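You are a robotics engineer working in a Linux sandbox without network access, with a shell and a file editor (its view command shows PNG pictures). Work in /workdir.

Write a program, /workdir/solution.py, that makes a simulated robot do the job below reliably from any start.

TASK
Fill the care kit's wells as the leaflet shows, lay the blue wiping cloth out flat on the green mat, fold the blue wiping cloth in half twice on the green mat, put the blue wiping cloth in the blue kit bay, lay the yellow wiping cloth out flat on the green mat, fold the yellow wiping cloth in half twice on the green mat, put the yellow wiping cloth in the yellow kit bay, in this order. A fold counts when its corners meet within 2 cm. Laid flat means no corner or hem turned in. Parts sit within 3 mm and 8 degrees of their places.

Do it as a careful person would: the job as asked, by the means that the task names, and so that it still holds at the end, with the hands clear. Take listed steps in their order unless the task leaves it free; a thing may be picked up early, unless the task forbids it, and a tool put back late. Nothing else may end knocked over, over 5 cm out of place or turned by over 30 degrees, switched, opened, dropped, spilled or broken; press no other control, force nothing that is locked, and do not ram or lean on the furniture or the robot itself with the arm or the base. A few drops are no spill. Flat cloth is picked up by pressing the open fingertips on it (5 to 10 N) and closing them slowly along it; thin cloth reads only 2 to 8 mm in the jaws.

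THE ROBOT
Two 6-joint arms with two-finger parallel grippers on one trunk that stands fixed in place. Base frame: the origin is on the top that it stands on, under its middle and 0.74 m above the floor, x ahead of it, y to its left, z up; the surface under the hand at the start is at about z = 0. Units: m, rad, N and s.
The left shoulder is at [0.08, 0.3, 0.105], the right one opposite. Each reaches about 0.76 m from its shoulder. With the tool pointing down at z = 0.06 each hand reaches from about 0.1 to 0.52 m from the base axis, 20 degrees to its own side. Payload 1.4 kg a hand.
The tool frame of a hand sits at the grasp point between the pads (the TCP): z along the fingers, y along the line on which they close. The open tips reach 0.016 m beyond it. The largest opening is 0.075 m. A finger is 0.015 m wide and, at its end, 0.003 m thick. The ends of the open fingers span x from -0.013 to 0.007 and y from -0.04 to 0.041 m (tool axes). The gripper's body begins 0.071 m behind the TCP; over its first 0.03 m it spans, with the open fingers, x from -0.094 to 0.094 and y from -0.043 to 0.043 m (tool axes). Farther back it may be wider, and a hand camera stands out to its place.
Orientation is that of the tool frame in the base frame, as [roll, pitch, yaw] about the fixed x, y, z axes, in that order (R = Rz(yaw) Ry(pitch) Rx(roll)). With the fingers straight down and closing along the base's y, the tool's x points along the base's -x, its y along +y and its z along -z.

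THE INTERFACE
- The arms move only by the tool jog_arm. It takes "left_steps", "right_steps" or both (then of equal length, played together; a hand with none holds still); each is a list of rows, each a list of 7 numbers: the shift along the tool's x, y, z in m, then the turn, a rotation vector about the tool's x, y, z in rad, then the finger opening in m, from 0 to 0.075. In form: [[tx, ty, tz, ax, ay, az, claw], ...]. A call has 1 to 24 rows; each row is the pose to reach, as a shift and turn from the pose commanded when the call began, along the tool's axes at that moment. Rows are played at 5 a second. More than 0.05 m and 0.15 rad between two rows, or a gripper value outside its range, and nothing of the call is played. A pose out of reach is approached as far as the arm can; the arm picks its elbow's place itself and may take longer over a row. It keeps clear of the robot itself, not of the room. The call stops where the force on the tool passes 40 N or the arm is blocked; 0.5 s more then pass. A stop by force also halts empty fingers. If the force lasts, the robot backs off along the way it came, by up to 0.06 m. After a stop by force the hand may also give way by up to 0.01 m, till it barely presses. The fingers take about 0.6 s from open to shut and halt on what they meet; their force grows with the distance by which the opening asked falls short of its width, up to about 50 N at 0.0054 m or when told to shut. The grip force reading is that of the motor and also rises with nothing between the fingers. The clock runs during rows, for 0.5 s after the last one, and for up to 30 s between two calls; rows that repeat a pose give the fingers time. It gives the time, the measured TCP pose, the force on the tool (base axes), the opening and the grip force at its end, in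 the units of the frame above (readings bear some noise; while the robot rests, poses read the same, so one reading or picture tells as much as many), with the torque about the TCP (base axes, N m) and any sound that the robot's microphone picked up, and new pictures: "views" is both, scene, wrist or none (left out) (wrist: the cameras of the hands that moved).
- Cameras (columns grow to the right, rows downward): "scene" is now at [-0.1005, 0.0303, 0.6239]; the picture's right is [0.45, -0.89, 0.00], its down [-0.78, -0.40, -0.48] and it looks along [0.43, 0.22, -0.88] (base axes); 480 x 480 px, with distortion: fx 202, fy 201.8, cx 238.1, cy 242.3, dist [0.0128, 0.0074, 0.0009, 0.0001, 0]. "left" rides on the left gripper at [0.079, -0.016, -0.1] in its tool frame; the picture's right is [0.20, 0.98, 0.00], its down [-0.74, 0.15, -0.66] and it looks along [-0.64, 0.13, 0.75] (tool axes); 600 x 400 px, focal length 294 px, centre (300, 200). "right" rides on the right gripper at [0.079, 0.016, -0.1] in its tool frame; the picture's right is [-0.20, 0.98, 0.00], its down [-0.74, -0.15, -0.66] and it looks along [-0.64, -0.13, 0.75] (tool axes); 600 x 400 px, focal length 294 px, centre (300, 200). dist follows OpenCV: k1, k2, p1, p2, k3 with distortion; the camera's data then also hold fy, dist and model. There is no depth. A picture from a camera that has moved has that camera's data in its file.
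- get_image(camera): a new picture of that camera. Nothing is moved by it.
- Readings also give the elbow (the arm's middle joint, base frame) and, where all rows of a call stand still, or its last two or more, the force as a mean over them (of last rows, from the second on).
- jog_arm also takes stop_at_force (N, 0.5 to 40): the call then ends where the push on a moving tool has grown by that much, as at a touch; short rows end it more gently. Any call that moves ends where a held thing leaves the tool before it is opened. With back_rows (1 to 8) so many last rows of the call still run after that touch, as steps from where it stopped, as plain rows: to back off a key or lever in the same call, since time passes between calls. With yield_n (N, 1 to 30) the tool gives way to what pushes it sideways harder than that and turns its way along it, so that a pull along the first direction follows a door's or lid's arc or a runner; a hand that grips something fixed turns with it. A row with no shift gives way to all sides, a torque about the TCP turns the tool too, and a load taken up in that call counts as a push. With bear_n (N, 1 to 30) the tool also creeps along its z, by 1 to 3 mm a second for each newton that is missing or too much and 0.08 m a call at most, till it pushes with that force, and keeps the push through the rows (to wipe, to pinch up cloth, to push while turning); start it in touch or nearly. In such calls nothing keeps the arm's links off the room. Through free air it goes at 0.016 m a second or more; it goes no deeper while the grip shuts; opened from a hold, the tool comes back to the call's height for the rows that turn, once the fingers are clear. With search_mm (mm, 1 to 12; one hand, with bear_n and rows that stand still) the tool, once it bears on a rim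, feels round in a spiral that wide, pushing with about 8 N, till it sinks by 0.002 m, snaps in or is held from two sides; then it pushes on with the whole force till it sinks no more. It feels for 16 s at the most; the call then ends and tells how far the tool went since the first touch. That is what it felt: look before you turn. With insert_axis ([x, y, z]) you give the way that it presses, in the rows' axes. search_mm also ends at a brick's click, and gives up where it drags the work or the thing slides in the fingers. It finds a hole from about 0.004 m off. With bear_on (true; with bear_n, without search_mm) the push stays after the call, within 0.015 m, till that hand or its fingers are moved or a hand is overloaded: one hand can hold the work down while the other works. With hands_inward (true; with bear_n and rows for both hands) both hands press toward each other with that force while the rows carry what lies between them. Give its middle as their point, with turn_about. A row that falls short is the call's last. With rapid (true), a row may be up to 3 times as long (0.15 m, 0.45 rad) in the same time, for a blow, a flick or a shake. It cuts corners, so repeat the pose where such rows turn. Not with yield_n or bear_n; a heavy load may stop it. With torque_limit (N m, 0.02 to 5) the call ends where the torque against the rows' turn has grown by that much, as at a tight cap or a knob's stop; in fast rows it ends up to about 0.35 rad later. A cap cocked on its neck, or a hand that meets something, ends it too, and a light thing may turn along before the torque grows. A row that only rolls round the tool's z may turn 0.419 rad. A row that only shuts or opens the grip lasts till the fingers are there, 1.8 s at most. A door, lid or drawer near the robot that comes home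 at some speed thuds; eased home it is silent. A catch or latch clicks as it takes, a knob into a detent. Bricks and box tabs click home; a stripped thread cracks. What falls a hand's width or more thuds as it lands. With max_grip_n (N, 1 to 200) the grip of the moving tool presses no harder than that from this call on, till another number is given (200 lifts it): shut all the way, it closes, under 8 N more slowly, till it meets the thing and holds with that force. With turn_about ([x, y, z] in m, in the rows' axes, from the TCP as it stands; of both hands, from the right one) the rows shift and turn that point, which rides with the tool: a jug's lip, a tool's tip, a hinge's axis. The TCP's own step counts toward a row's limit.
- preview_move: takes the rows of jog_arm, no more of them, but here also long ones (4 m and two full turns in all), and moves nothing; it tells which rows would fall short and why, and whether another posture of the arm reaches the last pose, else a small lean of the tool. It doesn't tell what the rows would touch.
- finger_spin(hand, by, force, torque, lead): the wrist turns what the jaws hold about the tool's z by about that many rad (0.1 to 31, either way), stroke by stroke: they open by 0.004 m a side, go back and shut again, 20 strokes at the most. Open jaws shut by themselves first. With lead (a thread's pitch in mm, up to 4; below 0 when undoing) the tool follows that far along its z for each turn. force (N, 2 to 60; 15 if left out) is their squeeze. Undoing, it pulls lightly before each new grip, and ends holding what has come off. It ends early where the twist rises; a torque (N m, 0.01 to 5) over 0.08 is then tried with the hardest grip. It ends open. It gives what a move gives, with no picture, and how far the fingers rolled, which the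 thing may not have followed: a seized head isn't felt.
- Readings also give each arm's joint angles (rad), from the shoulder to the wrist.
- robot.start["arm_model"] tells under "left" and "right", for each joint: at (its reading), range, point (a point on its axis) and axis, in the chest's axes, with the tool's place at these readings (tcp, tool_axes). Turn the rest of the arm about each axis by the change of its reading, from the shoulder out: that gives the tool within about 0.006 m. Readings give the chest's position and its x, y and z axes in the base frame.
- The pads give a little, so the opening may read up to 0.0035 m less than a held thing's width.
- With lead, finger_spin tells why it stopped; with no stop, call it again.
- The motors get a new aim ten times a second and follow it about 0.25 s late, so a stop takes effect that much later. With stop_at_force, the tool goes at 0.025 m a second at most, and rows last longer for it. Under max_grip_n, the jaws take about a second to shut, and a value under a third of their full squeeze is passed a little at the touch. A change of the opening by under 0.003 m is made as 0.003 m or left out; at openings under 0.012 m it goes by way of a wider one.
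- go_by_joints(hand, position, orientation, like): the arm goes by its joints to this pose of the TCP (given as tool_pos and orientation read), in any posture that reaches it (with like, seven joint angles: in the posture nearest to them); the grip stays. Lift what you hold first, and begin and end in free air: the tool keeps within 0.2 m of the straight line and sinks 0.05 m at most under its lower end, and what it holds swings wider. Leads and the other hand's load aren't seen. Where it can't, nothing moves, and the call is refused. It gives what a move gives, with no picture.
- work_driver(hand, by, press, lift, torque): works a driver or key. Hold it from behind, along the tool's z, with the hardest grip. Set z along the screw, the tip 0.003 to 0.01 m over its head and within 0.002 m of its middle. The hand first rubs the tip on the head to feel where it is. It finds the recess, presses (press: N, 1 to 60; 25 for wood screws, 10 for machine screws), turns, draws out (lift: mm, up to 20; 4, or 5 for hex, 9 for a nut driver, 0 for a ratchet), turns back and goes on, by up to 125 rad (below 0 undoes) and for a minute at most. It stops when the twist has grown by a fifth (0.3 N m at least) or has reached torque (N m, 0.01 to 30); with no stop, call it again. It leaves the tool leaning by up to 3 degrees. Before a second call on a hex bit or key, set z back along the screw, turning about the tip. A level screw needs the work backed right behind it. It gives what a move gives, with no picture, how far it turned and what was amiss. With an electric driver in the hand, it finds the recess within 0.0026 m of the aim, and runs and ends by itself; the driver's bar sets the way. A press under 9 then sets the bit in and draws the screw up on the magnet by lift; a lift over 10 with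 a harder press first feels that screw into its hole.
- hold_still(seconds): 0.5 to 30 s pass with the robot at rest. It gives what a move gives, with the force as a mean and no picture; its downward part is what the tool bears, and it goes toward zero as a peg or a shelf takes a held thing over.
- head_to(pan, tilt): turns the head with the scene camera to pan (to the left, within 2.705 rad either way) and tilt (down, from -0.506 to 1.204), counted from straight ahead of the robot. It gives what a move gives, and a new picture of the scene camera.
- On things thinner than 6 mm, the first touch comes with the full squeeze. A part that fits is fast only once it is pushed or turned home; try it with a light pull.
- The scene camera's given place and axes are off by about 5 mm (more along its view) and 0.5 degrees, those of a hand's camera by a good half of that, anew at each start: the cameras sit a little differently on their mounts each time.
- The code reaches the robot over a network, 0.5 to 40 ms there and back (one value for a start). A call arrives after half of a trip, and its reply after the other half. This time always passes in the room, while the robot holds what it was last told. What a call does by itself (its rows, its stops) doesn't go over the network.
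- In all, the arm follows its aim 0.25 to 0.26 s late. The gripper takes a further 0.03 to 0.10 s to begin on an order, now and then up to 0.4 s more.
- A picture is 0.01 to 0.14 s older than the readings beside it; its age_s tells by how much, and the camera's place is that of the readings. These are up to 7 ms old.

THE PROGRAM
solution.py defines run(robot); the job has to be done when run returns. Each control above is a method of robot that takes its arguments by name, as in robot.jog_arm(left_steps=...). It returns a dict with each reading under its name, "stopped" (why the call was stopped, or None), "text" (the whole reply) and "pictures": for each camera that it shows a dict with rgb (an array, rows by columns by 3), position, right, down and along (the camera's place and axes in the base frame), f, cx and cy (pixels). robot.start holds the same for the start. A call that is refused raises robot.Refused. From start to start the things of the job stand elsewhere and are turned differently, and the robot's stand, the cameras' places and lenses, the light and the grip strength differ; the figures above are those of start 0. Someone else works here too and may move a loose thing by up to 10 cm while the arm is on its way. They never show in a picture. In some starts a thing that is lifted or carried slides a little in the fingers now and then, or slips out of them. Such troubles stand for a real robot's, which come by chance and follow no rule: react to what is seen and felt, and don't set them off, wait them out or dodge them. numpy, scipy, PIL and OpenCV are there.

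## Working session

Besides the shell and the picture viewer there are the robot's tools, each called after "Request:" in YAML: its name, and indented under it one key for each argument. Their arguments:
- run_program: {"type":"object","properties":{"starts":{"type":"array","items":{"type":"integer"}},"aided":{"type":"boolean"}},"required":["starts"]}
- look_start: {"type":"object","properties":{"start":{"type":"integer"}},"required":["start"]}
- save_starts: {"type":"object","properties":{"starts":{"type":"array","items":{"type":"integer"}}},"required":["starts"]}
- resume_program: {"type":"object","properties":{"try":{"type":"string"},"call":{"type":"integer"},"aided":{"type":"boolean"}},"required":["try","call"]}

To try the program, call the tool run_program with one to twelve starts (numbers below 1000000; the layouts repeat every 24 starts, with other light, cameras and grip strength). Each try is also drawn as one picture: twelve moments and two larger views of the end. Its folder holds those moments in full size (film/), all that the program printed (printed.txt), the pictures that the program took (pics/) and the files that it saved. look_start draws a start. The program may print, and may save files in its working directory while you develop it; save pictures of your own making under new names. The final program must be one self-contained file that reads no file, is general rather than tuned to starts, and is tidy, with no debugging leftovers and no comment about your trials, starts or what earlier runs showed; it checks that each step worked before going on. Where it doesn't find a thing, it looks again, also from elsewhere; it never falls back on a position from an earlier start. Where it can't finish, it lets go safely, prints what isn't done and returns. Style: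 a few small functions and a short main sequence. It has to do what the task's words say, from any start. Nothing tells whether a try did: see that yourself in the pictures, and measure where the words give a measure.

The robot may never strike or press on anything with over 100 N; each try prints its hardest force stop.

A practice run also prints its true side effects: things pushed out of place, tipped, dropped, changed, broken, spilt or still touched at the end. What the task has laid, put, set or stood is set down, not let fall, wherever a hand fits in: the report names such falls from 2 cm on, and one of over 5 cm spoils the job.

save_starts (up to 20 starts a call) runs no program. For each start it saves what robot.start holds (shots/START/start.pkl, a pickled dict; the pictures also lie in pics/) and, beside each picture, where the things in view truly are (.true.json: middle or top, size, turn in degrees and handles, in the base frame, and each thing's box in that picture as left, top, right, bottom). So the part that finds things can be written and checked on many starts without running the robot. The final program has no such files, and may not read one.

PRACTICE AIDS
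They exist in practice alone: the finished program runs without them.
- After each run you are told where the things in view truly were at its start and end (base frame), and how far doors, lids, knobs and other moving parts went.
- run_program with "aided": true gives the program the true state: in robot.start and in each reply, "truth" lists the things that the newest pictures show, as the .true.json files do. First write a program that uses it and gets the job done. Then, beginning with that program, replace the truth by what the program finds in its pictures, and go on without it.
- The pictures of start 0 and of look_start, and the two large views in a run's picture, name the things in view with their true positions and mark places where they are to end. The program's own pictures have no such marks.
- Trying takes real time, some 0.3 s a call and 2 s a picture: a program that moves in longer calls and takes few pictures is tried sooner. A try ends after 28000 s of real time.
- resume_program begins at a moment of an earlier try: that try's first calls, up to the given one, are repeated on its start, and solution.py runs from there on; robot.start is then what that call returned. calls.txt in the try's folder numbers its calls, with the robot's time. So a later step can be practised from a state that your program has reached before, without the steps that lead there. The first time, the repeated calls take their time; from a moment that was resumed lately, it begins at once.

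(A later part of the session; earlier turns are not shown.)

```bash
cd /workdir && sed -n 304,320p src/core.py; cat src/parts.py
```

```text
        column, row = np.moveaxis(np.rint(pixels).astype(int), -1, 0)
        rows, columns = self.labels.shape
        inside = (column >= 0) & (column < columns) & (row >= 0) & (row < rows)
        return np.where(inside, self.labels[row.clip(0, rows - 1), column.clip(0, columns - 1)], HIDDEN)

    def edges(self, points, tangents, outward, colours, reach):
        """Seeks each model point's edge within `reach` pixels. SHADE stands for an edge that is darker inside.

        Gives which edges were found, their pixels and their normals."""
        pixels = self.project(points)
        normals = unit((self.project(points + 1e-4 * tangents) - pixels) @ [[0, 1], [-1, 0]])
        normals *= np.sign(((self.project(points + 1e-4 * outward) - pixels) * normals).sum(1))[:, None]
        offsets = np.arange(-np.ceil(reach) - 3, np.ceil(reach) + 3.1, 0.5)
        track = (pixels[:, None] + normals[:, None] * offsets[:, None]).astype(np.float32)
        rgb, labels = cv2.remap(self.rgb, track, None, cv2.INTER_LINEAR), self.label_at(track)
        change, inner, outer, own = rgb[:, 7:-5] - rgb[:, 5:-7], labels[:, :-12], labels[:, 12:], colours[:, None]
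        strength = np.where(own == SHADE, change.mean(2), np.abs(change) @ [0.3, 0.5, 0.2])


# ---------------------------------------------------------------- seeing the parts

STANDING_SPREAD = np.array([0.01, 0.01, 0.0003, 0.002, 0.002])
GRIPPED_SPREAD = np.array([0.002, 0.002, 0.0004, 0.012, 0.012, 0.004])
HELD_SPREAD = np.array([0.0006, 0.0005, 0.002, 0.006, 0.03, 0.02])
LIKE_ENOUGH = 0.6
# Where the camera is and where it looks to find the parts, in the mat's frame.
SURVEY = (((0, .16), (0, .02)), ((-.03, -.1), (-.03, .02)), ((.02, .02), (.13, 0)), ((-.05, -.1), (0, -.17)), ((0, .25), (0, .3)))


def band_sides(part, band, count):
    """A band as a prism: its corners at height zero, and the outward direction of the side after each."""
    if part.round:
        angles = np.arange(count) * 2 * np.pi / count
        return ahead(angles) * band[2], ahead(angles + np.pi / count)
    corners = np.array([(1, -1, 0), (1, 1, 0), (-1, 1, 0), (-1, -1, 0)]) * [*band[2:4], 0]
    points = np.linspace(corners, np.roll(corners, -1, 0), count // 4, endpoint=False, axis=1)
    return points.reshape(-1, 3), np.repeat(ahead(np.arange(4) * np.pi / 2), count // 4, 0)


def likeness(view, part, poses):
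    """How well the picture's colours match the part at each of these poses; 1 at best."""
    eyes = apply(np.linalg.inv(poses), view.eye)[:, None]
    matched, total, spill = 0, 0, 0
    for band in part.bands:
        ring, outward = band_sides(part, band, 12)
        ring = (ring + np.roll(ring, -1, 0)) / 2
        points = np.vstack([ring + UP * z for z in np.linspace(*band[:2], 7)[1::2]])
        normals = np.tile(outward, (3, 1)) * (band[1] - band[0]) * (band[2] + band[3]) / 3
        for end, sign in ((part.bands[0], -1), (part.bands[-1], 1)):
            if band is end:
                points = np.vstack([points, 0.8 * ring + UP * band[sign > 0]])
                normals = np.vstack([normals, np.tile(sign * UP * band[2] * band[3], (12, 1))])
        labels = view.label_at(view.project(apply(poses, points)))
        weights = (unit(eyes - points) * normals).sum(-1).clip(0) * (0.5 if band[4] == WHITE else 1)
        matched += (weights * np.where(labels == HIDDEN, 0.4, labels == band[4])).sum(1)
        total += weights.sum(1)
        if band[4] != WHITE:
            sideways = unit(np.cross(eyes, UP))
            beside = sideways * ((sideways * ring).sum(-1).max(1)[:, None, None] + 0.007)
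            around = np.hstack([side * beside + UP * z for side in (-1, 1) for z in np.linspace(*band[:2], 3)])
            labels = view.label_at(view.project(apply(poses, around)))
            spill = np.maximum(spill, (labels == band[4]).mean(1))
    return matched / total - 0.6 * spill


def part_edges(part, eye):
    """The part's outline and colour borders as seen from `eye`: points, tangents, outward directions, colours."""
    edges = []
    for index, band in enumerate(part.bands):
        corners, outward = band_sides(part, band, 48 if part.round else 24)
        middles, along = (corners + np.roll(corners, -1, 0)) / 2, np.cross(UP, outward)
        facing = ((eye - middles) * outward).sum(1) > 0
        found = [(point + UP * band[0], way, -UP) for point, way in zip(middles[facing], along[facing])]
        if band is part.bands[-1]:
            found += [(point + UP * band[1], way, UP) for point, way in zip(middles[~facing], along[~facing])]
        found += [(corner + UP * z, UP, unit(corner)) for corner in corners[facing != np.roll(facing, 1)]
                  for z in np.arange(band[0] + 0.002, band[1] - 0.001, 0.0025)]
        points, tangents, directions = np.reshape(found, (-1, 3, 3)).swapaxes(0, 1)
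        seen = np.ones(len(points), bool)
        for above in part.bands[index + 1:]:
            for z in np.linspace(*above[:2], 3):
                cut = (points + (eye - points) * (z - points[:, 2:]) / (eye[2] - points[:, 2:]))[:, :2] / above[2:4]
                seen &= (norm(cut) if part.round else np.abs(cut).max(1)) > 0.99
        edges.append((points[seen], tangents[seen], directions[seen], np.full(seen.sum(), band[4])))
    return [np.concatenate(values) for values in zip(*edges)]


def seek_edges(view, part, pose, reach):
    """The part's edge points, which of them the view shows within `reach` pixels, and where."""
    points, tangents, outward, colours = part_edges(part, apply(np.linalg.inv(pose), view.eye))
    return points, *view.edges(apply(pose, points), tangents @ pose[:3, :3].T, outward @ pose[:3, :3].T, colours, reach)


def edge_share(view, part, pose):
    return seek_edges(view, part, pose, 1)[1].mean()


def fit_part(view, part, pose, pivot, spread):
    """Fits the part's edges, letting it shift and turn in the frame `pivot` by about `spread`."""
    twist, inside = np.zeros(6), np.linalg.inv(pivot) @ pose
    for reach in (8, 5, 3, 2):
        twists = twist + 1e-6 * np.eye(7, 6, -1)
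        poses = pivot @ frame(twists[:, :3], twists[:, 3:]) @ inside
        points, found, pixels, normals = seek_edges(view, part, poses[0], reach)
        misses = ((view.project(apply(poses, points[found])) - pixels) * normals).sum(-1)
        twist += robust_step((misses[1:] - misses[0]).T / 1e-6, misses[0], np.diag(spread ** -2.0), twist, reach)[0]
    return pivot @ frame(twist[:3], twist[3:]) @ inside


def floor_height(rig, points):
    """The height of the table, the mat or the tray under these points."""
    on_mat = np.abs(apply(np.linalg.inv(rig.mat), points)[..., :2]).max(-1) < MAT_HALF
    x, y, _ = np.moveaxis(apply(np.linalg.inv(rig.tray), points), -1, 0)
    on_tray = (x > TRAY_BOX[0]) & (x < TRAY_BOX[1]) & (y > TRAY_BOX[2]) & (y < TRAY_BOX[3])
    in_bay = (np.abs(np.abs(x) - BAY_X[BLUE]) < BAY_HALF) & (np.abs(y) < BAY_HALF)
    return np.select([in_bay, on_tray, on_mat], [TRAY_FLOOR, TRAY_TOP, MAT_TOP], 0.0)


def floor_grid(rig, centre, reach):
    """Places within `reach` of the pose `centre` where a part can rest."""
    steps = np.arange(-reach, reach, 0.004)
    spots = apply(centre, np.stack(np.meshgrid(steps, steps, [0.0]), -1).reshape(-1, 3))
    spots[:, 2] = floor_height(rig, spots)
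    return spots[(spots[:, 2] < TRAY_TOP) & (norm(spots - rig.left.base) > 0.075)]


def spot_standing(rig, view, part, centre, reach, turned=True):
    """The likeness and the pose of the part where it best fits the view, within `reach` of the pose `centre`."""
    feet, key = floor_grid(rig, centre, reach), next(band for band in part.bands if band[4] != WHITE)
    front = feet + UP * np.mean(key[:2]) + key[3] * unit((view.eye - feet) * [1, 1, 0])
    feet = feet[view.label_at(view.project(front)) == key[4]]
    if not len(feet):
        return 0, None
    turns = heading(centre[:, 0]) + np.radians(np.arange(0, 180, 6) if turned and not part.round else [0])
    poses = frame(feet, turns[:, None, None] * UP).reshape(-1, 4, 4)
    pose = poses[(likeness(view, part, poses) + 0.15 * (poses[:, 2, 3] == MAT_TOP)).argmax()]
    fit = fit_part(view, part, pose, pose, np.r_[STANDING_SPREAD, 0.2 if turned else 0.005])
    return likeness(view, part, fit[None])[0] - 0.1 * (pose[2, 3] != MAT_TOP), fit


def lid_first(view, part, pose):
    """The pose of a square case that lies flat, turned so that the dark seam of its lid is where it belongs."""
    middle = apply(pose, part.bands[-1][1] / 2 * UP)
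    poses = frame(middle, np.arange(4)[:, None] * np.pi / 2 * UP) @ frame(-middle) @ pose
    across = apply(poses, np.outer(part.bands[0][1] + np.linspace(-0.007, 0.007, 15), UP)) + UP * part.bands[0][3]
    light = ndimage.map_coordinates(view.rgb.mean(2), np.moveaxis(view.project(across), -1, 0)[::-1], order=1)
    return poses[(ndimage.grey_closing(light, (1, 7)) - light)[:, 2:-2].max(1).argmax()]


def spot_fallen(rig, part, place):
    """The part's pose if views from three sides show that it lies on its side rather than stands at `place`, or None."""
    eyes = place[:3, 3] + 0.25 * UP + 0.09 * ahead(heading(place[:3, 3] - rig.left.base) + np.radians([100, 180, 260]))
    views = [rig.look_from(rig.left, eye, place[:3, 3]) for eye in eyes]
    spots, key = floor_grid(rig, place, 0.07), next(band for band in part.bands if band[4] != WHITE)
    stands = [spot_standing(rig, view, part, place, 0.07)[1] for view in views]
    poses = [np.array([place, *(pose for pose in stands if pose is not None)])]
    for side in range(1 if part.round else 2):
        lying = frame((-np.mean(key[:2]), 0, key[2 + side]), (0, np.pi / 2, 0)) @ level(0, 0, side * np.pi / 2)
        seen = sum(view.label_at(view.project(spots + UP * key[2 + side])) == key[4] for view in views)
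        poses.append(frame(spots[seen > 0], np.radians(np.arange(0, 360, 8))[:, None, None] * UP).reshape(-1, 4, 4) @ lying)
    poses = np.concatenate(poses)
    pose = poses[sum(likeness(view, part, poses) for view in views).argmax()]
    if pose[2, 2] > 0.5:
        return None
    return lid_first(views[1], part, pose) if part.bands[-1][4] == PURPLE else pose


def rise(rig, arm):
    """Draws the hand up and, where it is stretched far out, back."""
    out = (arm.aim[:3, 3] - arm.base) * [1, 1, 0]
    shift = UP * max(0, 0.17 - arm.aim[2, 3]) - unit(out) * max(0, norm(out) - 0.46)
    rig.move({arm: [arm.leaned(frame(share * shift) @ arm.aim, 0.01) for share in (0.33, 0.67, 1)]}, speed=0.2)


def survey(rig, wanted):
    """Looks over the mat, from one side after the other; gives the poses of those wanted parts that it sees.

    The first one must be among them, even if it hardly looks like itself."""
    best = {part: (0.3 if part is wanted[0] else LIKE_ENOUGH, None) for part in wanted}
    rise(rig, rig.left)
    for eye, target in SURVEY:
        view = rig.look_from(rig.left, apply(rig.mat, (*eye, 0.36)), apply(rig.mat, (*target, 0)))
        for part in wanted:
            best[part] = max(best[part], spot_standing(rig, view, part, rig.mat, MAT_HALF + 0.09), key=lambda seen: seen[0])
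        if min(score for score, _ in best.values()) > 0.78:
            break
    if best[wanted[0]][1] is None:
        raise Trouble("it is not to be seen")
    return {part: pose for part, (_, pose) in best.items() if pose is not None}


# ---------------------------------------------------------------- filling the wells

def hand_points(width):
    """Points on the fingers, the gripper's plate and the camera, in the tool's frame."""
    fingers = []
    for side in (-1, 1):
        tip, root, _ = finger_corners(width, side).reshape(3, 2, 2, 3)
        fingers.append(np.linspace(*np.linspace(tip, root, 9, axis=1), 6).reshape(-1, 3))
    plate = list(itertools.product(np.linspace(-0.094, 0.01, 7), np.linspace(-0.05, 0.05, 7), [-0.071]))
    camera = list(itertools.product((0.06, 0.08, 0.1), np.linspace(-0.036, 0.036, 5), (-0.08, -0.1, -0.12)))
    return np.vstack([*fingers, plate, camera])


def clearance(poses, points, others):
    """The least distance, for each pose, between these points and the parts in `others`."""
    least = np.full(len(poses), 0.1)
    for part, place in others.items():
        if place is not None:
            local = apply(np.linalg.inv(place) @ poses, points)
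            half, height = np.max(part.bands, 0)[2:4], part.bands[-1][1]
            aside = norm(local[..., :2]) - half[0] if part.round else (np.abs(local[..., :2]) - half).max(-1)
            least = np.minimum(least, np.maximum(aside, np.abs(local[..., 2] - height / 2) - height / 2).min(1))
    return least


def grip_width(part, hold):
    """The part's width between the jaws, given its pose in the tool's frame."""
    half = np.max(part.bands, 0)[2:4]
    return 2 * (half[0] if part.round else np.abs(hold[1, :2]) @ half)


def well_pose(rig, part):
    return rig.tray @ level(part.well_x, WELL_ROW, np.pi / 2, TRAY_FLOOR)


def rate_holds(rig, part, place, yaws, tilt, gap, others):
    """The best hand pose on the part at `place` among these yaws, with its merit (below zero: not usable)."""
    arm, tip = rig.left, apply(place, UP * part.grip_z)
    poses = hand_pose(tip, yaws, tilt)
    hold = np.linalg.inv(poses[0]) @ place
    room = np.minimum(arm.room(poses), arm.room(raised(poses, 0.042)))
    free = clearance(poses, hand_points(min(grip_width(part, hold) + gap, OPEN)), others)
    sight = clearance(poses, np.linspace(arm.mount[:3, 3], hold[:3, 3]), others)
    twist = np.abs(wrap(yaws - heading(tip - arm.base)))
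    merit = 2.4 + 40 * free.clip(max=0.012) + 10 * sight.clip(max=0.02) + room.clip(max=0.3) - 0.1 * twist
    merit[(room < 0.03) | (free < 0.001)] = -9
    return poses[merit.argmax()], merit.max()


def plan_carry(rig, part, place, goal, others):
    """The hand's poses to take the part at `place` and to set it at `goal`, or None."""
    plans = []
    for tilt in np.radians(np.arange(0, 45, 2)):
        ends = [rate_holds(rig, part, end, np.radians(np.arange(-130, 140, 10)) if part.round
                           else heading(end[None, :, 0]) + across, tilt, gap, others)
                for across in ([0] if part.round else [0, -np.pi / 2, np.pi])
                for end, gap in ((place, 0.022), (goal, 0.006))]
        plans += [(take[1] + put[1] - 2 * tilt ** 2, take[0], put[0]) for take, put in zip(ends[::2], ends[1::2])]
    merit, take, put = max(plans, key=lambda plan: plan[0])
    return (take, put) if merit > 0 else None


def travel(rig, pose, others, load=np.zeros((0, 3)), grip=None):
    """Lifts the left hand as far as needed to clear the parts, swings it over and lowers it to the pose."""
    arm = rig.left
    points = np.vstack([hand_points(OPEN if grip else arm.width), load])
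    for height in np.arange(0.04, 0.26, 0.015):
        ends = [arm.leaned(raised(end, max(0, height - apply(end, TIP)[2])), 0.02) for end in (arm.aim, pose)]
        way = arm.true_pose(np.linspace(*arm.solve(np.array(ends)), 40))
        if apply(way, points)[..., 2].min() > TRAY_TOP + 0.008 and clearance(way, points, others).min() > 0.012:
            break
    rig.move({arm: [ends[0], *way[4::5], arm.leaned(pose, 0)]}, grips={arm: grip or arm.grip})


def take_part(rig, part, pose, place, others):
    """Grips the standing part; gives its pose in the tool's frame."""
    arm, width = rig.left, grip_width(part, np.linalg.inv(pose) @ place)
    above = raised(pose, part.bands[-1][1] - part.grip_z + 0.012)
    travel(rig, arm.leaned(above, 0.02), {**others, part: place}, grip=min(width + 0.022, OPEN))
    score, seen = spot_standing(rig, rig.look(arm), part, place, 0.012, turned=False)
    if score < LIKE_ENOUGH or norm((seen - place)[:3, 3]) > 0.012:
        raise Trouble("it is no longer where it was seen")
    turn = 0 if part.round else wrap(heading(seen[:, 0]) - heading(place[:, 0]), np.pi)
    pose = frame(seen[:3, 3], UP * turn) @ frame(-place[:3, 3]) @ pose
    rig.move({arm: [raised(pose, 0.025), pose]}, speed=0.08)
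    rig.settle(arm, pose)
    rig.set_grip(arm, [width + 0.012, width + 0.006, width + 0.002, 0, 0])
    if abs(arm.width - width) > 0.007:
        raise Trouble(f"the jaws closed to {arm.width} m")
    view = rig.look(arm)
    tool = tool_in(view, arm)
    place = level(*seen[:2, 3], heading(place[:, 0]), place[2, 3])
    place = place @ level(0, 0, wrap(heading(tool[:, 1]) - heading(place[:, 0]), np.pi / 2))
    place = frame(tool[:3, 1] * (tool[:3, 1] @ (tool[:3, 3] - apply(place, UP * part.grip_z)))) @ place
    return np.linalg.inv(tool) @ fit_part(view, part, place, place, GRIPPED_SPREAD)


def tool_in(view, arm):
    """The tool's pose as the registered view of its camera gives it."""
    return view.pose @ np.linalg.inv(arm.camera(arm.errors)) @ arm.pose


def spot_held(view, arm, part, hold):
    """The part's pose in the tool's frame: `hold`, unless the view shows that it has slid."""
    if abs(arm.width - grip_width(part, hold)) > 0.009:
        raise Trouble("it has slipped out of the fingers")
    tool = tool_in(view, arm)
    starts = [raised(tool, -drop) @ frame(turn=(0, pitch, 0)) @ hold for drop in (0, .005, .01, .015) for pitch in (0, -.15, .15)]
    fits = [fit_part(view, part, start, tool, HELD_SPREAD) for start in starts]
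    scores = np.array([edge_share(view, part, fit) for fit in fits])
    fit = fits[scores.argmax() if scores.max() > scores[0] + 0.1 else 0]
    ends = view.project(apply(np.array([fit, tool @ hold]), [0 * UP, part.bands[-1][1] * UP]))
    return hold if norm(ends[0] - ends[1]).max() < 4 else np.linalg.inv(tool) @ fit


def hand_for(part, goal, hold, like):
    """The tool's pose that brings the held part to `goal`, turned as near to the pose `like` as its shape allows."""
    spin = heading((like @ hold)[:, 0]) - heading(goal[:, 0])
    return goal @ level(0, 0, spin if part.round else spin - wrap(spin, np.pi)) @ np.linalg.inv(hold)


def let_go(rig, part):
    """Opens the jaws and lifts them clear; a part that they still hold in the air is first lowered on to what is under it."""
    arm, tip = rig.left, tip_of(rig.left.pose)
    drop = tip[2] - part.grip_z - floor_height(rig, tip)
    if arm.grip == 0 and arm.width > 0.015 and drop > 0.015:
        with contextlib.suppress(Trouble):
            rig.move({arm: [arm.leaned(raised(arm.aim, -drop), 0)]}, speed=0.04)
    arm.goal = arm.q
    rig.play({arm: arm.q[None]})
    rig.set_grip(arm, [arm.width + 0.008] * 2)
    rig.move({arm: [arm.leaned(raised(arm.aim, by), 0.01) for by in (0.03, part.bands[-1][1] - part.grip_z + 0.018)]},
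             speed=0.07)


def plan_standing_up(rig, part, place, others):
    """The hand's poses to take the fallen part at a slant and stand it on the mat, or else to lay it where that can be done."""
    arm, points, middle = rig.left, hand_points(OPEN), part.grip_z * UP
    grips = hand_pose(middle, *np.radians(np.mgrid[0:360:90, -90:91:5].reshape(2, -1))) @ frame(0.008 * UP)
    grips = grips[(np.abs((place @ grips)[:, 2, 1]) < 0.1) & ((place @ grips)[:, 2, 2] < -0.5)]
    x, y, turn = np.mgrid[-0.08:0.13:0.05, -0.12:0.13:0.06, 0:2 * np.pi:np.pi / 6].reshape(3, -1)
    standing = rig.mat @ frame(np.c_[x, y, np.full_like(x, MAT_TOP)], np.outer(turn, UP))
    standing = standing[clearance(standing, [middle], others) > 0.06]
    lying = standing @ frame(-apply(place, middle) * [1, 1, 0] - floor_height(rig, place[:3, 3]) * UP) @ place

    def merit(poses):
        floor = (apply(poses, points)[..., 2] - floor_height(rig, apply(poses, points))).min(1)
        room = np.min([arm.room(poses), arm.room(raised(poses, 0.04)), 50 * floor, 10 * clearance(poses, points, others)], 0)
        return np.where(room > 0.03, room.clip(max=0.2) - poses[:, 2, 2], -9)

    handy = np.max([merit(lying @ grip) for grip in grips[np.abs(grips[:, 2, 2] + 0.7) < 0.03]], 0).clip(max=0)
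    for goals, bonus in ((standing, 0), (lying, handy)):
        merits = merit(place @ grips)[:, None] + [merit(goals @ grip) for grip in grips] + bonus
        if (merits > 0).any():
            grip, goal = np.unravel_index(merits.argmax(), merits.shape)
            return place @ grips[grip], goals[goal] @ grips[grip]
    raise Trouble("there is no room to stand it up")


def stand_up(rig, part, place, others):
    arm, (take, put) = rig.left, plan_standing_up(rig, part, place, others)
    rings = np.vstack([band_sides(part, band, 12)[0] + z * UP for band in part.bands for z in band[:2]])
    travel(rig, raised(take, 0.04), others, grip=OPEN)
    rig.move({arm: [take]}, speed=0.06)
    rig.set_grip(arm, [0.06, 0.05, 0.04, 0, 0])
    travel(rig, raised(put, 0.03), others, apply(np.linalg.inv(take) @ place, rings))
    rig.move({arm: [raised(put, -0.003)]}, speed=0.03)
    let_go(rig, part)


def insert(rig, part, hold, twist):
    """Lines the held part up over its well, feels round for the opening and sets it down; tells whether it is in."""
    arm, depth = rig.left, TRAY_TOP - TRAY_FLOOR
    pose = hand_for(part, well_pose(rig, part) @ level(0, 0, twist), hold, arm.pose)
    rig.move({arm: [raised(pose, depth + 0.003)]}, speed=0.04)
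    rig.settle(arm, raised(pose, depth + 0.003))
    for aside in (0 * UP, *0.0025 * ahead(np.arange(6) * np.pi / 3)):
        rig.move({arm: frame(aside + np.outer((depth + 0.005, depth - 0.01), UP)) @ pose}, speed=0.03, trimmed=True)
        if (arm.pose @ hold)[2, 3] < TRAY_TOP - 0.0045:
            rig.move({arm: [raised(arm.pose, TRAY_FLOOR - (arm.pose @ hold)[2, 3] - 0.003)]}, speed=0.03)
        if (arm.pose @ hold)[2, 3] < TRAY_FLOOR + 0.009:
            return True
    rig.move({arm: [raised(pose, depth + 0.008)]}, speed=0.04)
    return False


def check_seated(view, rig, part):
    """Checks that the part stands out of its well by no more than it should."""
    depth = TRAY_TOP - TRAY_FLOOR
    shown = part._replace(bands=[(max(foot, depth), *rest) for foot, *rest in part.bands])
    seated, perched = likeness(view, shown, frame([0 * UP, depth * UP]) @ well_pose(rig, part))
    if seated < max(0.4, perched - 0.1):
        raise Trouble("it is not seated in its well")


def stow_part(rig, part, place, others):
    """Brings one part to its well, or else to a handier place on the mat; tells whether it is in the well."""
    arm, well = rig.left, well_pose(rig, part)
    if not part.round:
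        view = rig.look_from(arm, apply(place, 0.24 * UP), place[:3, 3])
        place = fit_part(view, part, place, place, np.r_[STANDING_SPREAD, 0.2])
    for goal in (well, *(rig.mat @ level(x, y, 1.1, MAT_TOP) for y in (0.1, 0.03, -0.04) for x in (0.03, 0.1, -0.04))):
        if plan := plan_carry(rig, part, place, goal, others):
            break
    else:
        raise Trouble("there is no room to grip it")
    hold = take_part(rig, part, plan[0], place, others)
    foot = apply(hold, band_sides(part, part.bands[0], 12)[0])
    travel(rig, raised(hand_for(part, goal, hold, plan[1]), 0.028), others, foot)
    if goal is well:
        for twist in (0, 0.04, -0.04):
            hold = spot_held(rig.look(arm), arm, part, hold)
            if insert(rig, part, hold, twist):
                let_go(rig, part)
                check_seated(rig.look(arm), rig, part)
                return True
        goal = place
        travel(rig, raised(hand_for(part, goal, hold, plan[0]), 0.028), others, foot)
    hold = spot_held(rig.look(arm), arm, part, hold)
    rig.move({arm: [arm.leaned(raised(hand_for(part, goal, hold, arm.pose), -0.002), 0)]}, speed=0.04)
    let_go(rig, part)
    return False


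def fill_well(rig, part):
    """Puts the part in its well, after those before it. After a mishap it is sought anew, and stood up if it has fallen."""
    stowed, mishap = {other: well_pose(rig, other) for other in PARTS[:PARTS.index(part)]}, False
    for _ in range(7):
        try:
            places = survey(rig, PARTS[len(stowed):])
            others = {**stowed, **{other: place for other, place in places.items() if other is not part}}
            if mishap and (fallen := spot_fallen(rig, part, places[part])) is not None:
                stand_up(rig, part, fallen, others)
            elif stow_part(rig, part, places[part], others):
                return
        except Trouble as trouble:
            print(f"Seeking the {part.name} again: {trouble}.")
            let_go(rig, part)
            mishap = True
    raise Trouble("it would not go in")
```

```bash
cd /workdir && sed -n 1,300p src/cloth.py
```

```text
# ---------------------------------------------------------------- seeing the cloths

SIDE, CELL = 0.295, 0.002
TABLE = np.stack(np.meshgrid(np.arange(-0.1, 0.7, CELL), np.arange(-0.5, 0.8, CELL), [0.004]), -1)[:, :, 0]
Corner = namedtuple("Corner", "index point inward merit")


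def rest_pose(arm):
    swing = 0.55 * np.sign(arm.base[1])
    return hand_pose(arm.base + 0.3 * ahead(swing) + 0.2 * UP, swing, 0.4)


def overlook(rig, centre):
    """The table's colours as a hand sees them from above, with open and with shut jaws so that they hide less."""
    arm, other = rig.arms if centre[1] > 0 else rig.arms[::-1]
    swings = np.sign(arm.axes[0, 2]) * heading(centre - arm.base) + np.linspace(-0.6, 0.6, 13)
    postures = np.array(list(itertools.product(swings, np.linspace(-0.6, 0.45, 8), np.linspace(0.7, 1.7, 6), [1.45],
                                               np.linspace(1.0, 2.15, 6), [-1.9, -1.5, -1.1, 1.1, 1.5, 1.9])))
    cameras = arm.true_pose(postures) @ arm.mount
    local = apply(np.linalg.inv(cameras), centre + 0.26 * ahead(np.pi / 4 + np.arange(4) * np.pi / 2))
    crowding = (np.abs(local[..., :2] / local[..., 2:].clip(0.01) + [0, 0.14]) / [1.0, 0.53]).max((1, 2))
    cost = (3 * crowding.clip(0.97) + norm(cameras[:, :3, 3] - centre - 0.38 * UP)
            + 0.02 * np.abs(postures - arm.goal).max(1))
    rig.swing({arm: arm.true_pose(postures[cost.argmin()]), other: rest_pose(other)}, {arm: 0})
    shut = rig.snap(arm)
    rig.set_grip(arm, [OPEN])
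    view = rig.look(arm)
    covered = [ndimage.binary_dilation(each.labels == HIDDEN, iterations=4) for each in (view, shut)]
    view.labels = np.select([~covered[0], ~covered[1]], [view.labels, shut.labels], HIDDEN)
    return view.label_at(view.project(TABLE))


def cloth_outline(rig, labels, colour):
    """The outline of the largest patch of that colour outside the tray, counter-clockwise and evenly spaced."""
    mask = (labels == colour) & (floor_height(rig, TABLE) <= MAT_TOP)
    mask = ndimage.binary_opening(ndimage.binary_closing(mask, iterations=2), np.ones((2, 2)))
    contours = cv2.findContours(mask.astype(np.uint8), cv2.RETR_EXTERNAL, cv2.CHAIN_APPROX_NONE)[0]
    contour = max(contours, key=cv2.contourArea, default=None)
    if contour is None or cv2.contourArea(contour) * CELL ** 2 < 0.06 * SIDE ** 2:
        return None
    points = ndimage.gaussian_filter1d(TABLE[contour[::-1, 0, 1], contour[::-1, 0, 0]], 1, axis=0, mode="wrap")
    run = np.cumsum(norm(points - np.roll(points, 1, 0)))
    return np.transpose([np.interp(np.arange(0, run[-1], CELL), run, values, period=run[-1]) for values in points.T])


def area_of(outline):
    return cv2.contourArea(outline[:, :2].astype(np.float32))


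def middle_of(outline):
    return (outline.min(0) + outline.max(0)) / 2


def likely_places(rig, colour, guess):
    """Where to seek the cloth: at `guess`, then where the head sees it, then all over the table."""
    if guess is not None:
        yield guess
    rig.swing({arm: rest_pose(arm) for arm in rig.arms})
    view = rig.look()
    if (rough := cloth_outline(rig, view.label_at(view.project(TABLE)), colour)) is not None:
        yield middle_of(rough)
    yield from apply(rig.mat, [(0, 0, 0), (0, -0.3, 0), (-0.17, -0.3, 0), (0, -0.55, 0)])


def sight_cloth(rig, colour, guess=None):
    """The cloth's outline from above; what one view hides of it is taken from the next."""
    for centre in likely_places(rig, colour, guess):
        labels = HIDDEN
        for aside in ((0, 0, 0), (-0.05, 0.04, 0), (0.05, -0.04, 0), (0.04, 0.06, 0)):
            labels = np.where(labels == HIDDEN, overlook(rig, centre + aside), labels)
            if (outline := cloth_outline(rig, labels, colour)) is None:
                break
            if norm(middle_of(outline) - centre) > 0.13:
                labels = HIDDEN
            elif KDTree(TABLE[labels == HIDDEN]).query(outline)[0].min() > 0.006:
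                break
            centre = middle_of(outline)
        if outline is not None:
            return outline
    raise Trouble("it is not to be seen")


def corners_of(outline):
    """The outline's sharp points; they lie on the hem. Their merit is highest where they look like true corners."""
    def wedge(count):
        before, after = (unit(np.roll(outline, way * count, 0) - np.roll(outline, way * 2, 0)) for way in (1, -1))
        return (heading(before) - heading(after)) % (2 * np.pi), unit(before + after)

    (near, _), (angle, inward), (far, _) = wedge(6), wedge(12), wedge(24)
    sharpness = near + angle
    peaks = (sharpness == ndimage.minimum_filter1d(sharpness, 17, mode="wrap")) & (angle < 2.5)
    merit = 1 - (np.abs(near - 1.65) + np.abs(angle - 1.6) + 0.5 * np.abs(far - 1.57).clip(max=0.6)) / 1.5
    return [Corner(index, outline[index], inward[index], merit[index]) for index in np.flatnonzero(peaks)]


def rectangle_of(outline):
    """The corners of the four-sided shape whose sides follow the outline, and how far the outline strays from it."""
    box = np.c_[cv2.boxPoints(cv2.minAreaRect(outline[:, :2].astype(np.float32))), outline[:4, 2]]
    for _ in range(2):
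        sides = np.linspace(box, np.roll(box, -1, 0), 60, axis=1)
        side, spot = np.divmod(norm(outline[:, None] - sides.reshape(-1, 3)).argmin(1), 60)
        groups = [outline[(side == index) & (spot > 3) & (spot < 56), :2] for index in range(4)]
        if min(map(len, groups)) < 10:
            return box, np.inf
        lines = np.array([cv2.fitLine(group.astype(np.float32), cv2.DIST_L1, 0, 1e-4, 1e-3).ravel() for group in groups])
        lines = np.cross(np.c_[lines[:, :2], np.zeros(4)], np.c_[lines[:, 2:], np.ones(4)])
        crossings = np.cross(np.roll(lines, 1, 0), lines)
        box[:, :2] = crossings[:, :2] / crossings[:, 2:]
    apart = norm(outline[:, None] - np.linspace(box, np.roll(box, -1, 0), 100).reshape(-1, 3))
    return box, max(apart.min(0).max(), apart.min(1).max())


def flaws_of(outline, box):
    """Where a corner or a hem falls short of the rectangle `box`, as (point, inward direction, shortfall)."""
    rim = np.linspace(box, np.roll(box, -1, 0), 50, endpoint=False, axis=1).reshape(-1, 3)
    inward = unit(np.cross(UP, np.roll(rim, -4, 0) - np.roll(rim, 4, 0)))
    short = ((outline[KDTree(outline).query(rim)[1]] - rim) * inward).sum(1)
    worst = (short == ndimage.maximum_filter1d(short, 17, mode="wrap")) & (short > 0.0065)
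    return list(zip(rim[worst], inward[worst], short[worst]))


def hem_depths(view, colour, point, along, inward):
    """How far inside this point the cloth begins, and how far its top layer does, whose hem casts a thin shadow."""
    depths, runs = np.arange(-0.03, 0.045, 0.0005), np.arange(0, 0.036, 0.001)[:, None, None]
    slants = np.linspace(-0.3, 0.3, 21)[:, None, None, None]
    pixels = view.project(point + runs * along + (depths[:, None] + slants * runs) * inward)
    cloth = view.label_at(pixels) == colour
    light = ndimage.map_coordinates(np.log1p(view.rgb.mean(2)), np.moveaxis(pixels, -1, 0)[::-1], order=1)
    rises = ndimage.correlate1d(light, [0.3, 0, 0, 0, -1, 0, 0, 0, 1, 0, 0, 0, -0.3])
    strength = np.percentile(rises * ndimage.minimum_filter1d(cloth, 17), 30, axis=1).max(0)
    rim = depths[(cloth[10, :15].mean(0) > 0.5).argmax()]
    return rim, depths[strength.argmax()] if strength.max() > 0.025 else rim


# ---------------------------------------------------------------- handling the cloths

CORNER_DEPTH, PINCH_GAP, PINCH_FORCE, CANT, SPRING_BACK = 0.026, 0.007, 7, 0.7, 0.005
# A cloth is laid out a little askew on the mat, which brings its far right corner nearer to the right arm.
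LAID_OUT = level(0.002, -0.003, -0.1)
SQUARE = SIDE / 2 * np.array([(-1, 1, 0), (-1, -1, 0), (1, -1, 0), (1, 1, 0)])
# The first fold's top layer unrolls beyond the hands, and runs ahead of the lower one in the second fold.
TOP_LEAD = np.array([-0.003, -0.002, 0])
# A folded cloth that is drawn by its corner turns about a point this far behind the fingers.
DRAWBAR = 0.1
# Where the half-folded cloth's edge is taken for the second fold, between the first fold (0) and the corners (1).
FLAP_SHARE = 0.62
Pinch = namedtuple("Pinch", "pose point inward depth step cost")


def pinches_at(rig, arm, point, inward, depth=CORNER_DEPTH, step=0.0):
    """The ways, one for each side that the camera can be on, to pinch the cloth's edge at this point.

    The inner fingertip is `depth` inside the edge, and `step` higher than the outer one."""
    tip = point + inward * (depth - PINCH_GAP) / 2
    tip[2] = floor_height(rig, tip)
    turns, tilts = np.radians(np.mgrid[-40:41:5, -20:35:3].reshape(2, -1))
    stowed = {part: well_pose(rig, part) for part in PARTS}
    ways = []
    for side in (-1, 1):
        poses = hand_pose(tip, heading(inward) + side * np.pi / 2 + turns, tilts, side * step / (depth + PINCH_GAP))
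        points = apply(poses, hand_points(depth + 3 * PINCH_GAP))
        fits = np.minimum(arm.room(poses), arm.room(raised(poses, 0.02))) > 0.06
        fits &= (points[..., 2] - floor_height(rig, points)).min(1) > -0.008
        fits &= clearance(poses, hand_points(OPEN), stowed) > 0.01
        cost = np.where(fits, 2 * turns ** 2 + 0.7 * tilts ** 2, np.inf)
        if fits.any():
            pose = poses[cost.argmin()]
            ways.append(Pinch(pose, point, ahead(heading(inward) + turns[cost.argmin()]), depth, step, cost.min()))
    return ways


def best_pinch(rig, arm, point, inward, facing=(0, 0, 0), **shape):
    """The handiest pinch at this point, with the camera `facing` that way if it can."""
    ways = pinches_at(rig, arm, point, inward, **shape)
    if not ways:
        raise Trouble(f"the {arm.side} hand has no room to pinch it at {point.round(2)}")
    return min(ways, key=lambda way: way.cost + 9 * way.pose[:3, 0] @ facing)


def arms_apart(rig, left, right):
    """The least distance between the two hands and forearms at these poses."""
    clouds = []
    for arm, pose in zip(rig.arms, (left, right)):
        links = arm.chain(arm.solve(pose))
        knots = np.array([*(apply(links[joint], arm.points[joint]) for joint in (2, 3)), apply(pose, (-0.044, 0, -0.09))])
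        bones = np.linspace(knots[:-1], knots[1:], 8).reshape(-1, 1, 3) + 0.04 * np.vstack([np.eye(3), -np.eye(3)])
        clouds.append(np.vstack([apply(pose, hand_points(OPEN)[::5]), bones.reshape(-1, 3)]))
    return norm(clouds[0][:, None] - clouds[1]).min()


def glide(rig, ways, **options):
    """Like `move`, with the fingers leaning wherever the reach demands it."""
    rig.move({arm: arm.leaned(np.array(poses), 0.055) for arm, poses in ways.items()}, room=0.03, **options)


def come_down(rig, poses, widths):
    rig.swing({arm: arm.leaned(raised(pose, 0.08)) for arm, pose in poses.items()}, widths)
    if rig.right in poses:
        rig.look(rig.right)
    glide(rig, {arm: [raised(pose, 0.015), pose] for arm, pose in poses.items()}, speed=0.09)


def ease_off(rig, arms, height):
    """Lifts pressing fingertips straight up from where friction has kept them, so that nothing is dragged."""
    paths = {}
    for arm in arms:
        shifts = (tip_of(arm.pose) - tip_of(arm.aim)) * [1, 1, 0] + np.outer(np.linspace(0, height, 4), UP)
        paths[arm] = np.vstack([arm.command, arm.solve(arm.leaned(frame(shifts) @ arm.aim))])
    rig.follow(paths, 0.1)


def holds_cloth(arm, least=0.0003):
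    return arm.grip == 0 and arm.width > least


def check_held(arms):
    for arm in arms:
        if not holds_cloth(arm):
            raise Trouble(f"the {arm.side} hand holds no cloth")


def scrape(rig, paths, widths, force):
    """Takes the pressing jaws through these widths while the arms go through these joint paths."""
    grips = dict.fromkeys(paths, widths)
    for _ in range(3):
        try:
            return rig.play(paths, grips, trimmed=True)
        except Trouble:  # The robot stops if the rising cloth touches the pads and leaves them again.
            grips = {arm: widths.clip(max=arm.width) for arm in paths}
            with contextlib.suppress(Trouble):
                rig.press(paths, force)


def scrape_one_finger(rig, way, widths, steps, force):
    """Presses the left hand's inner finger down and keeps it in place, while the outer one comes or goes.

    At each of the jaws' `widths`, the inner fingertip is higher than the outer one by one of the `steps`."""
    arm, middle, span, lead = rig.left, tip_of(way.pose), way.depth + PINCH_GAP, 0
    tips = middle + np.outer(span - widths, way.inward / 2) + np.outer(np.abs(steps), UP / 2)
    cants = np.outer(steps / widths.clip(0.016) - way.step / span, np.cross(way.inward, UP))
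    poses = frame(tips, cants) @ frame(-middle) @ way.pose
    come_down(rig, {arm: poses[0]}, {arm: widths[0]})
    rig.press([arm], force)
    for stage in np.array_split(np.arange(1, len(widths)), (len(widths) - 1) // 3):
        scrape(rig, {arm: arm.solve(poses[stage]) + lead}, widths[stage], force)
        pose = poses[stage[-1]]
        lead += 0.7 * (arm.solve(raised(pose, (tip_of(arm.pose) - tip_of(pose))[2])) - arm.q)


def nip(rig, pinches):
    """Presses the open fingertips down astride the edge, shuts them slowly and lifts them a little."""
    span = max(way.depth for way in pinches.values()) + PINCH_GAP
    widths = np.r_[np.arange(span, 0.0119, -0.004), 0, 0]
    if any(way.step for way in pinches.values()):
        way = pinches[rig.left]
        scrape_one_finger(rig, way, widths, way.step, PINCH_FORCE * (0.3 * way.inward - UP))
    else:
        come_down(rig, {arm: way.pose for arm, way in pinches.items()}, dict.fromkeys(pinches, span))
        rig.press(pinches, -PINCH_FORCE * UP)
        scrape(rig, {arm: [arm.goal] * len(widths) for arm in pinches}, widths, -PINCH_FORCE * UP)
    for _ in range(2):
        with contextlib.suppress(Trouble):
            return ease_off(rig, pinches, 0.012)


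def pinch(rig, pinches):
    """Takes the cloth's edge. A hand that comes up empty tries again, turned aside and a little deeper."""
    nip(rig, pinches)
    for arm, way in pinches.items():
        for turn, deeper in ((-0.55, 0.004), (0.55, 0.006)):
            if not holds_cloth(arm, 0.001):
                release(rig, [arm])
                inward = ahead(heading(way.inward) + turn)
                ways = pinches_at(rig, arm, way.point + 0.012 * (way.inward - inward), inward, way.depth + deeper, way.step)
                nip(rig, {arm: max(ways or [way], key=lambda each: each.pose[:, 0] @ way.pose[:, 0])})
    check_held(pinches)


def release(rig, arms):
    """Opens the jaws and draws them off the cloth along the fingers."""
    glide(rig, {arm: [arm.aim] for arm in arms}, grips=dict.fromkeys(arms, 0.014), rest=1)
    glide(rig, {arm: [arm.aim @ frame(-0.014 * UP)] for arm in arms}, speed=0.06)
    glide(rig, {arm: [arm.aim @ frame(-0.03 * UP), raised(arm.aim @ frame(-0.04 * UP), 0.04)] for arm in arms},
          grips=dict.fromkeys(arms, 0.04), speed=0.1)


def smooth(rig, point, inward, start=0.04):
    """Pins the cloth with one finger, while the other one brushes out from `start` inside its edge and pats that down."""
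    widths, steps = np.r_[np.linspace(0.012, start + 0.006, 13), [start + 0.006] * 3], np.r_[[-0.002] * 13, 0, 0.002, 0.002]
    way = best_pinch(rig, rig.left, point, inward, depth=start + 0.012)
    scrape_one_finger(rig, way, widths, steps, -4 * UP)
    ease_off(rig, [rig.left], 0.06)


def drag(rig, point, shift):
    """Slides the top layer along under the shut fingertips."""
    arm = rig.left
    pose = arm.leaned(hand_pose(np.r_[point[:2], MAT_TOP], heading(point - arm.base), 0), 0.1)
```

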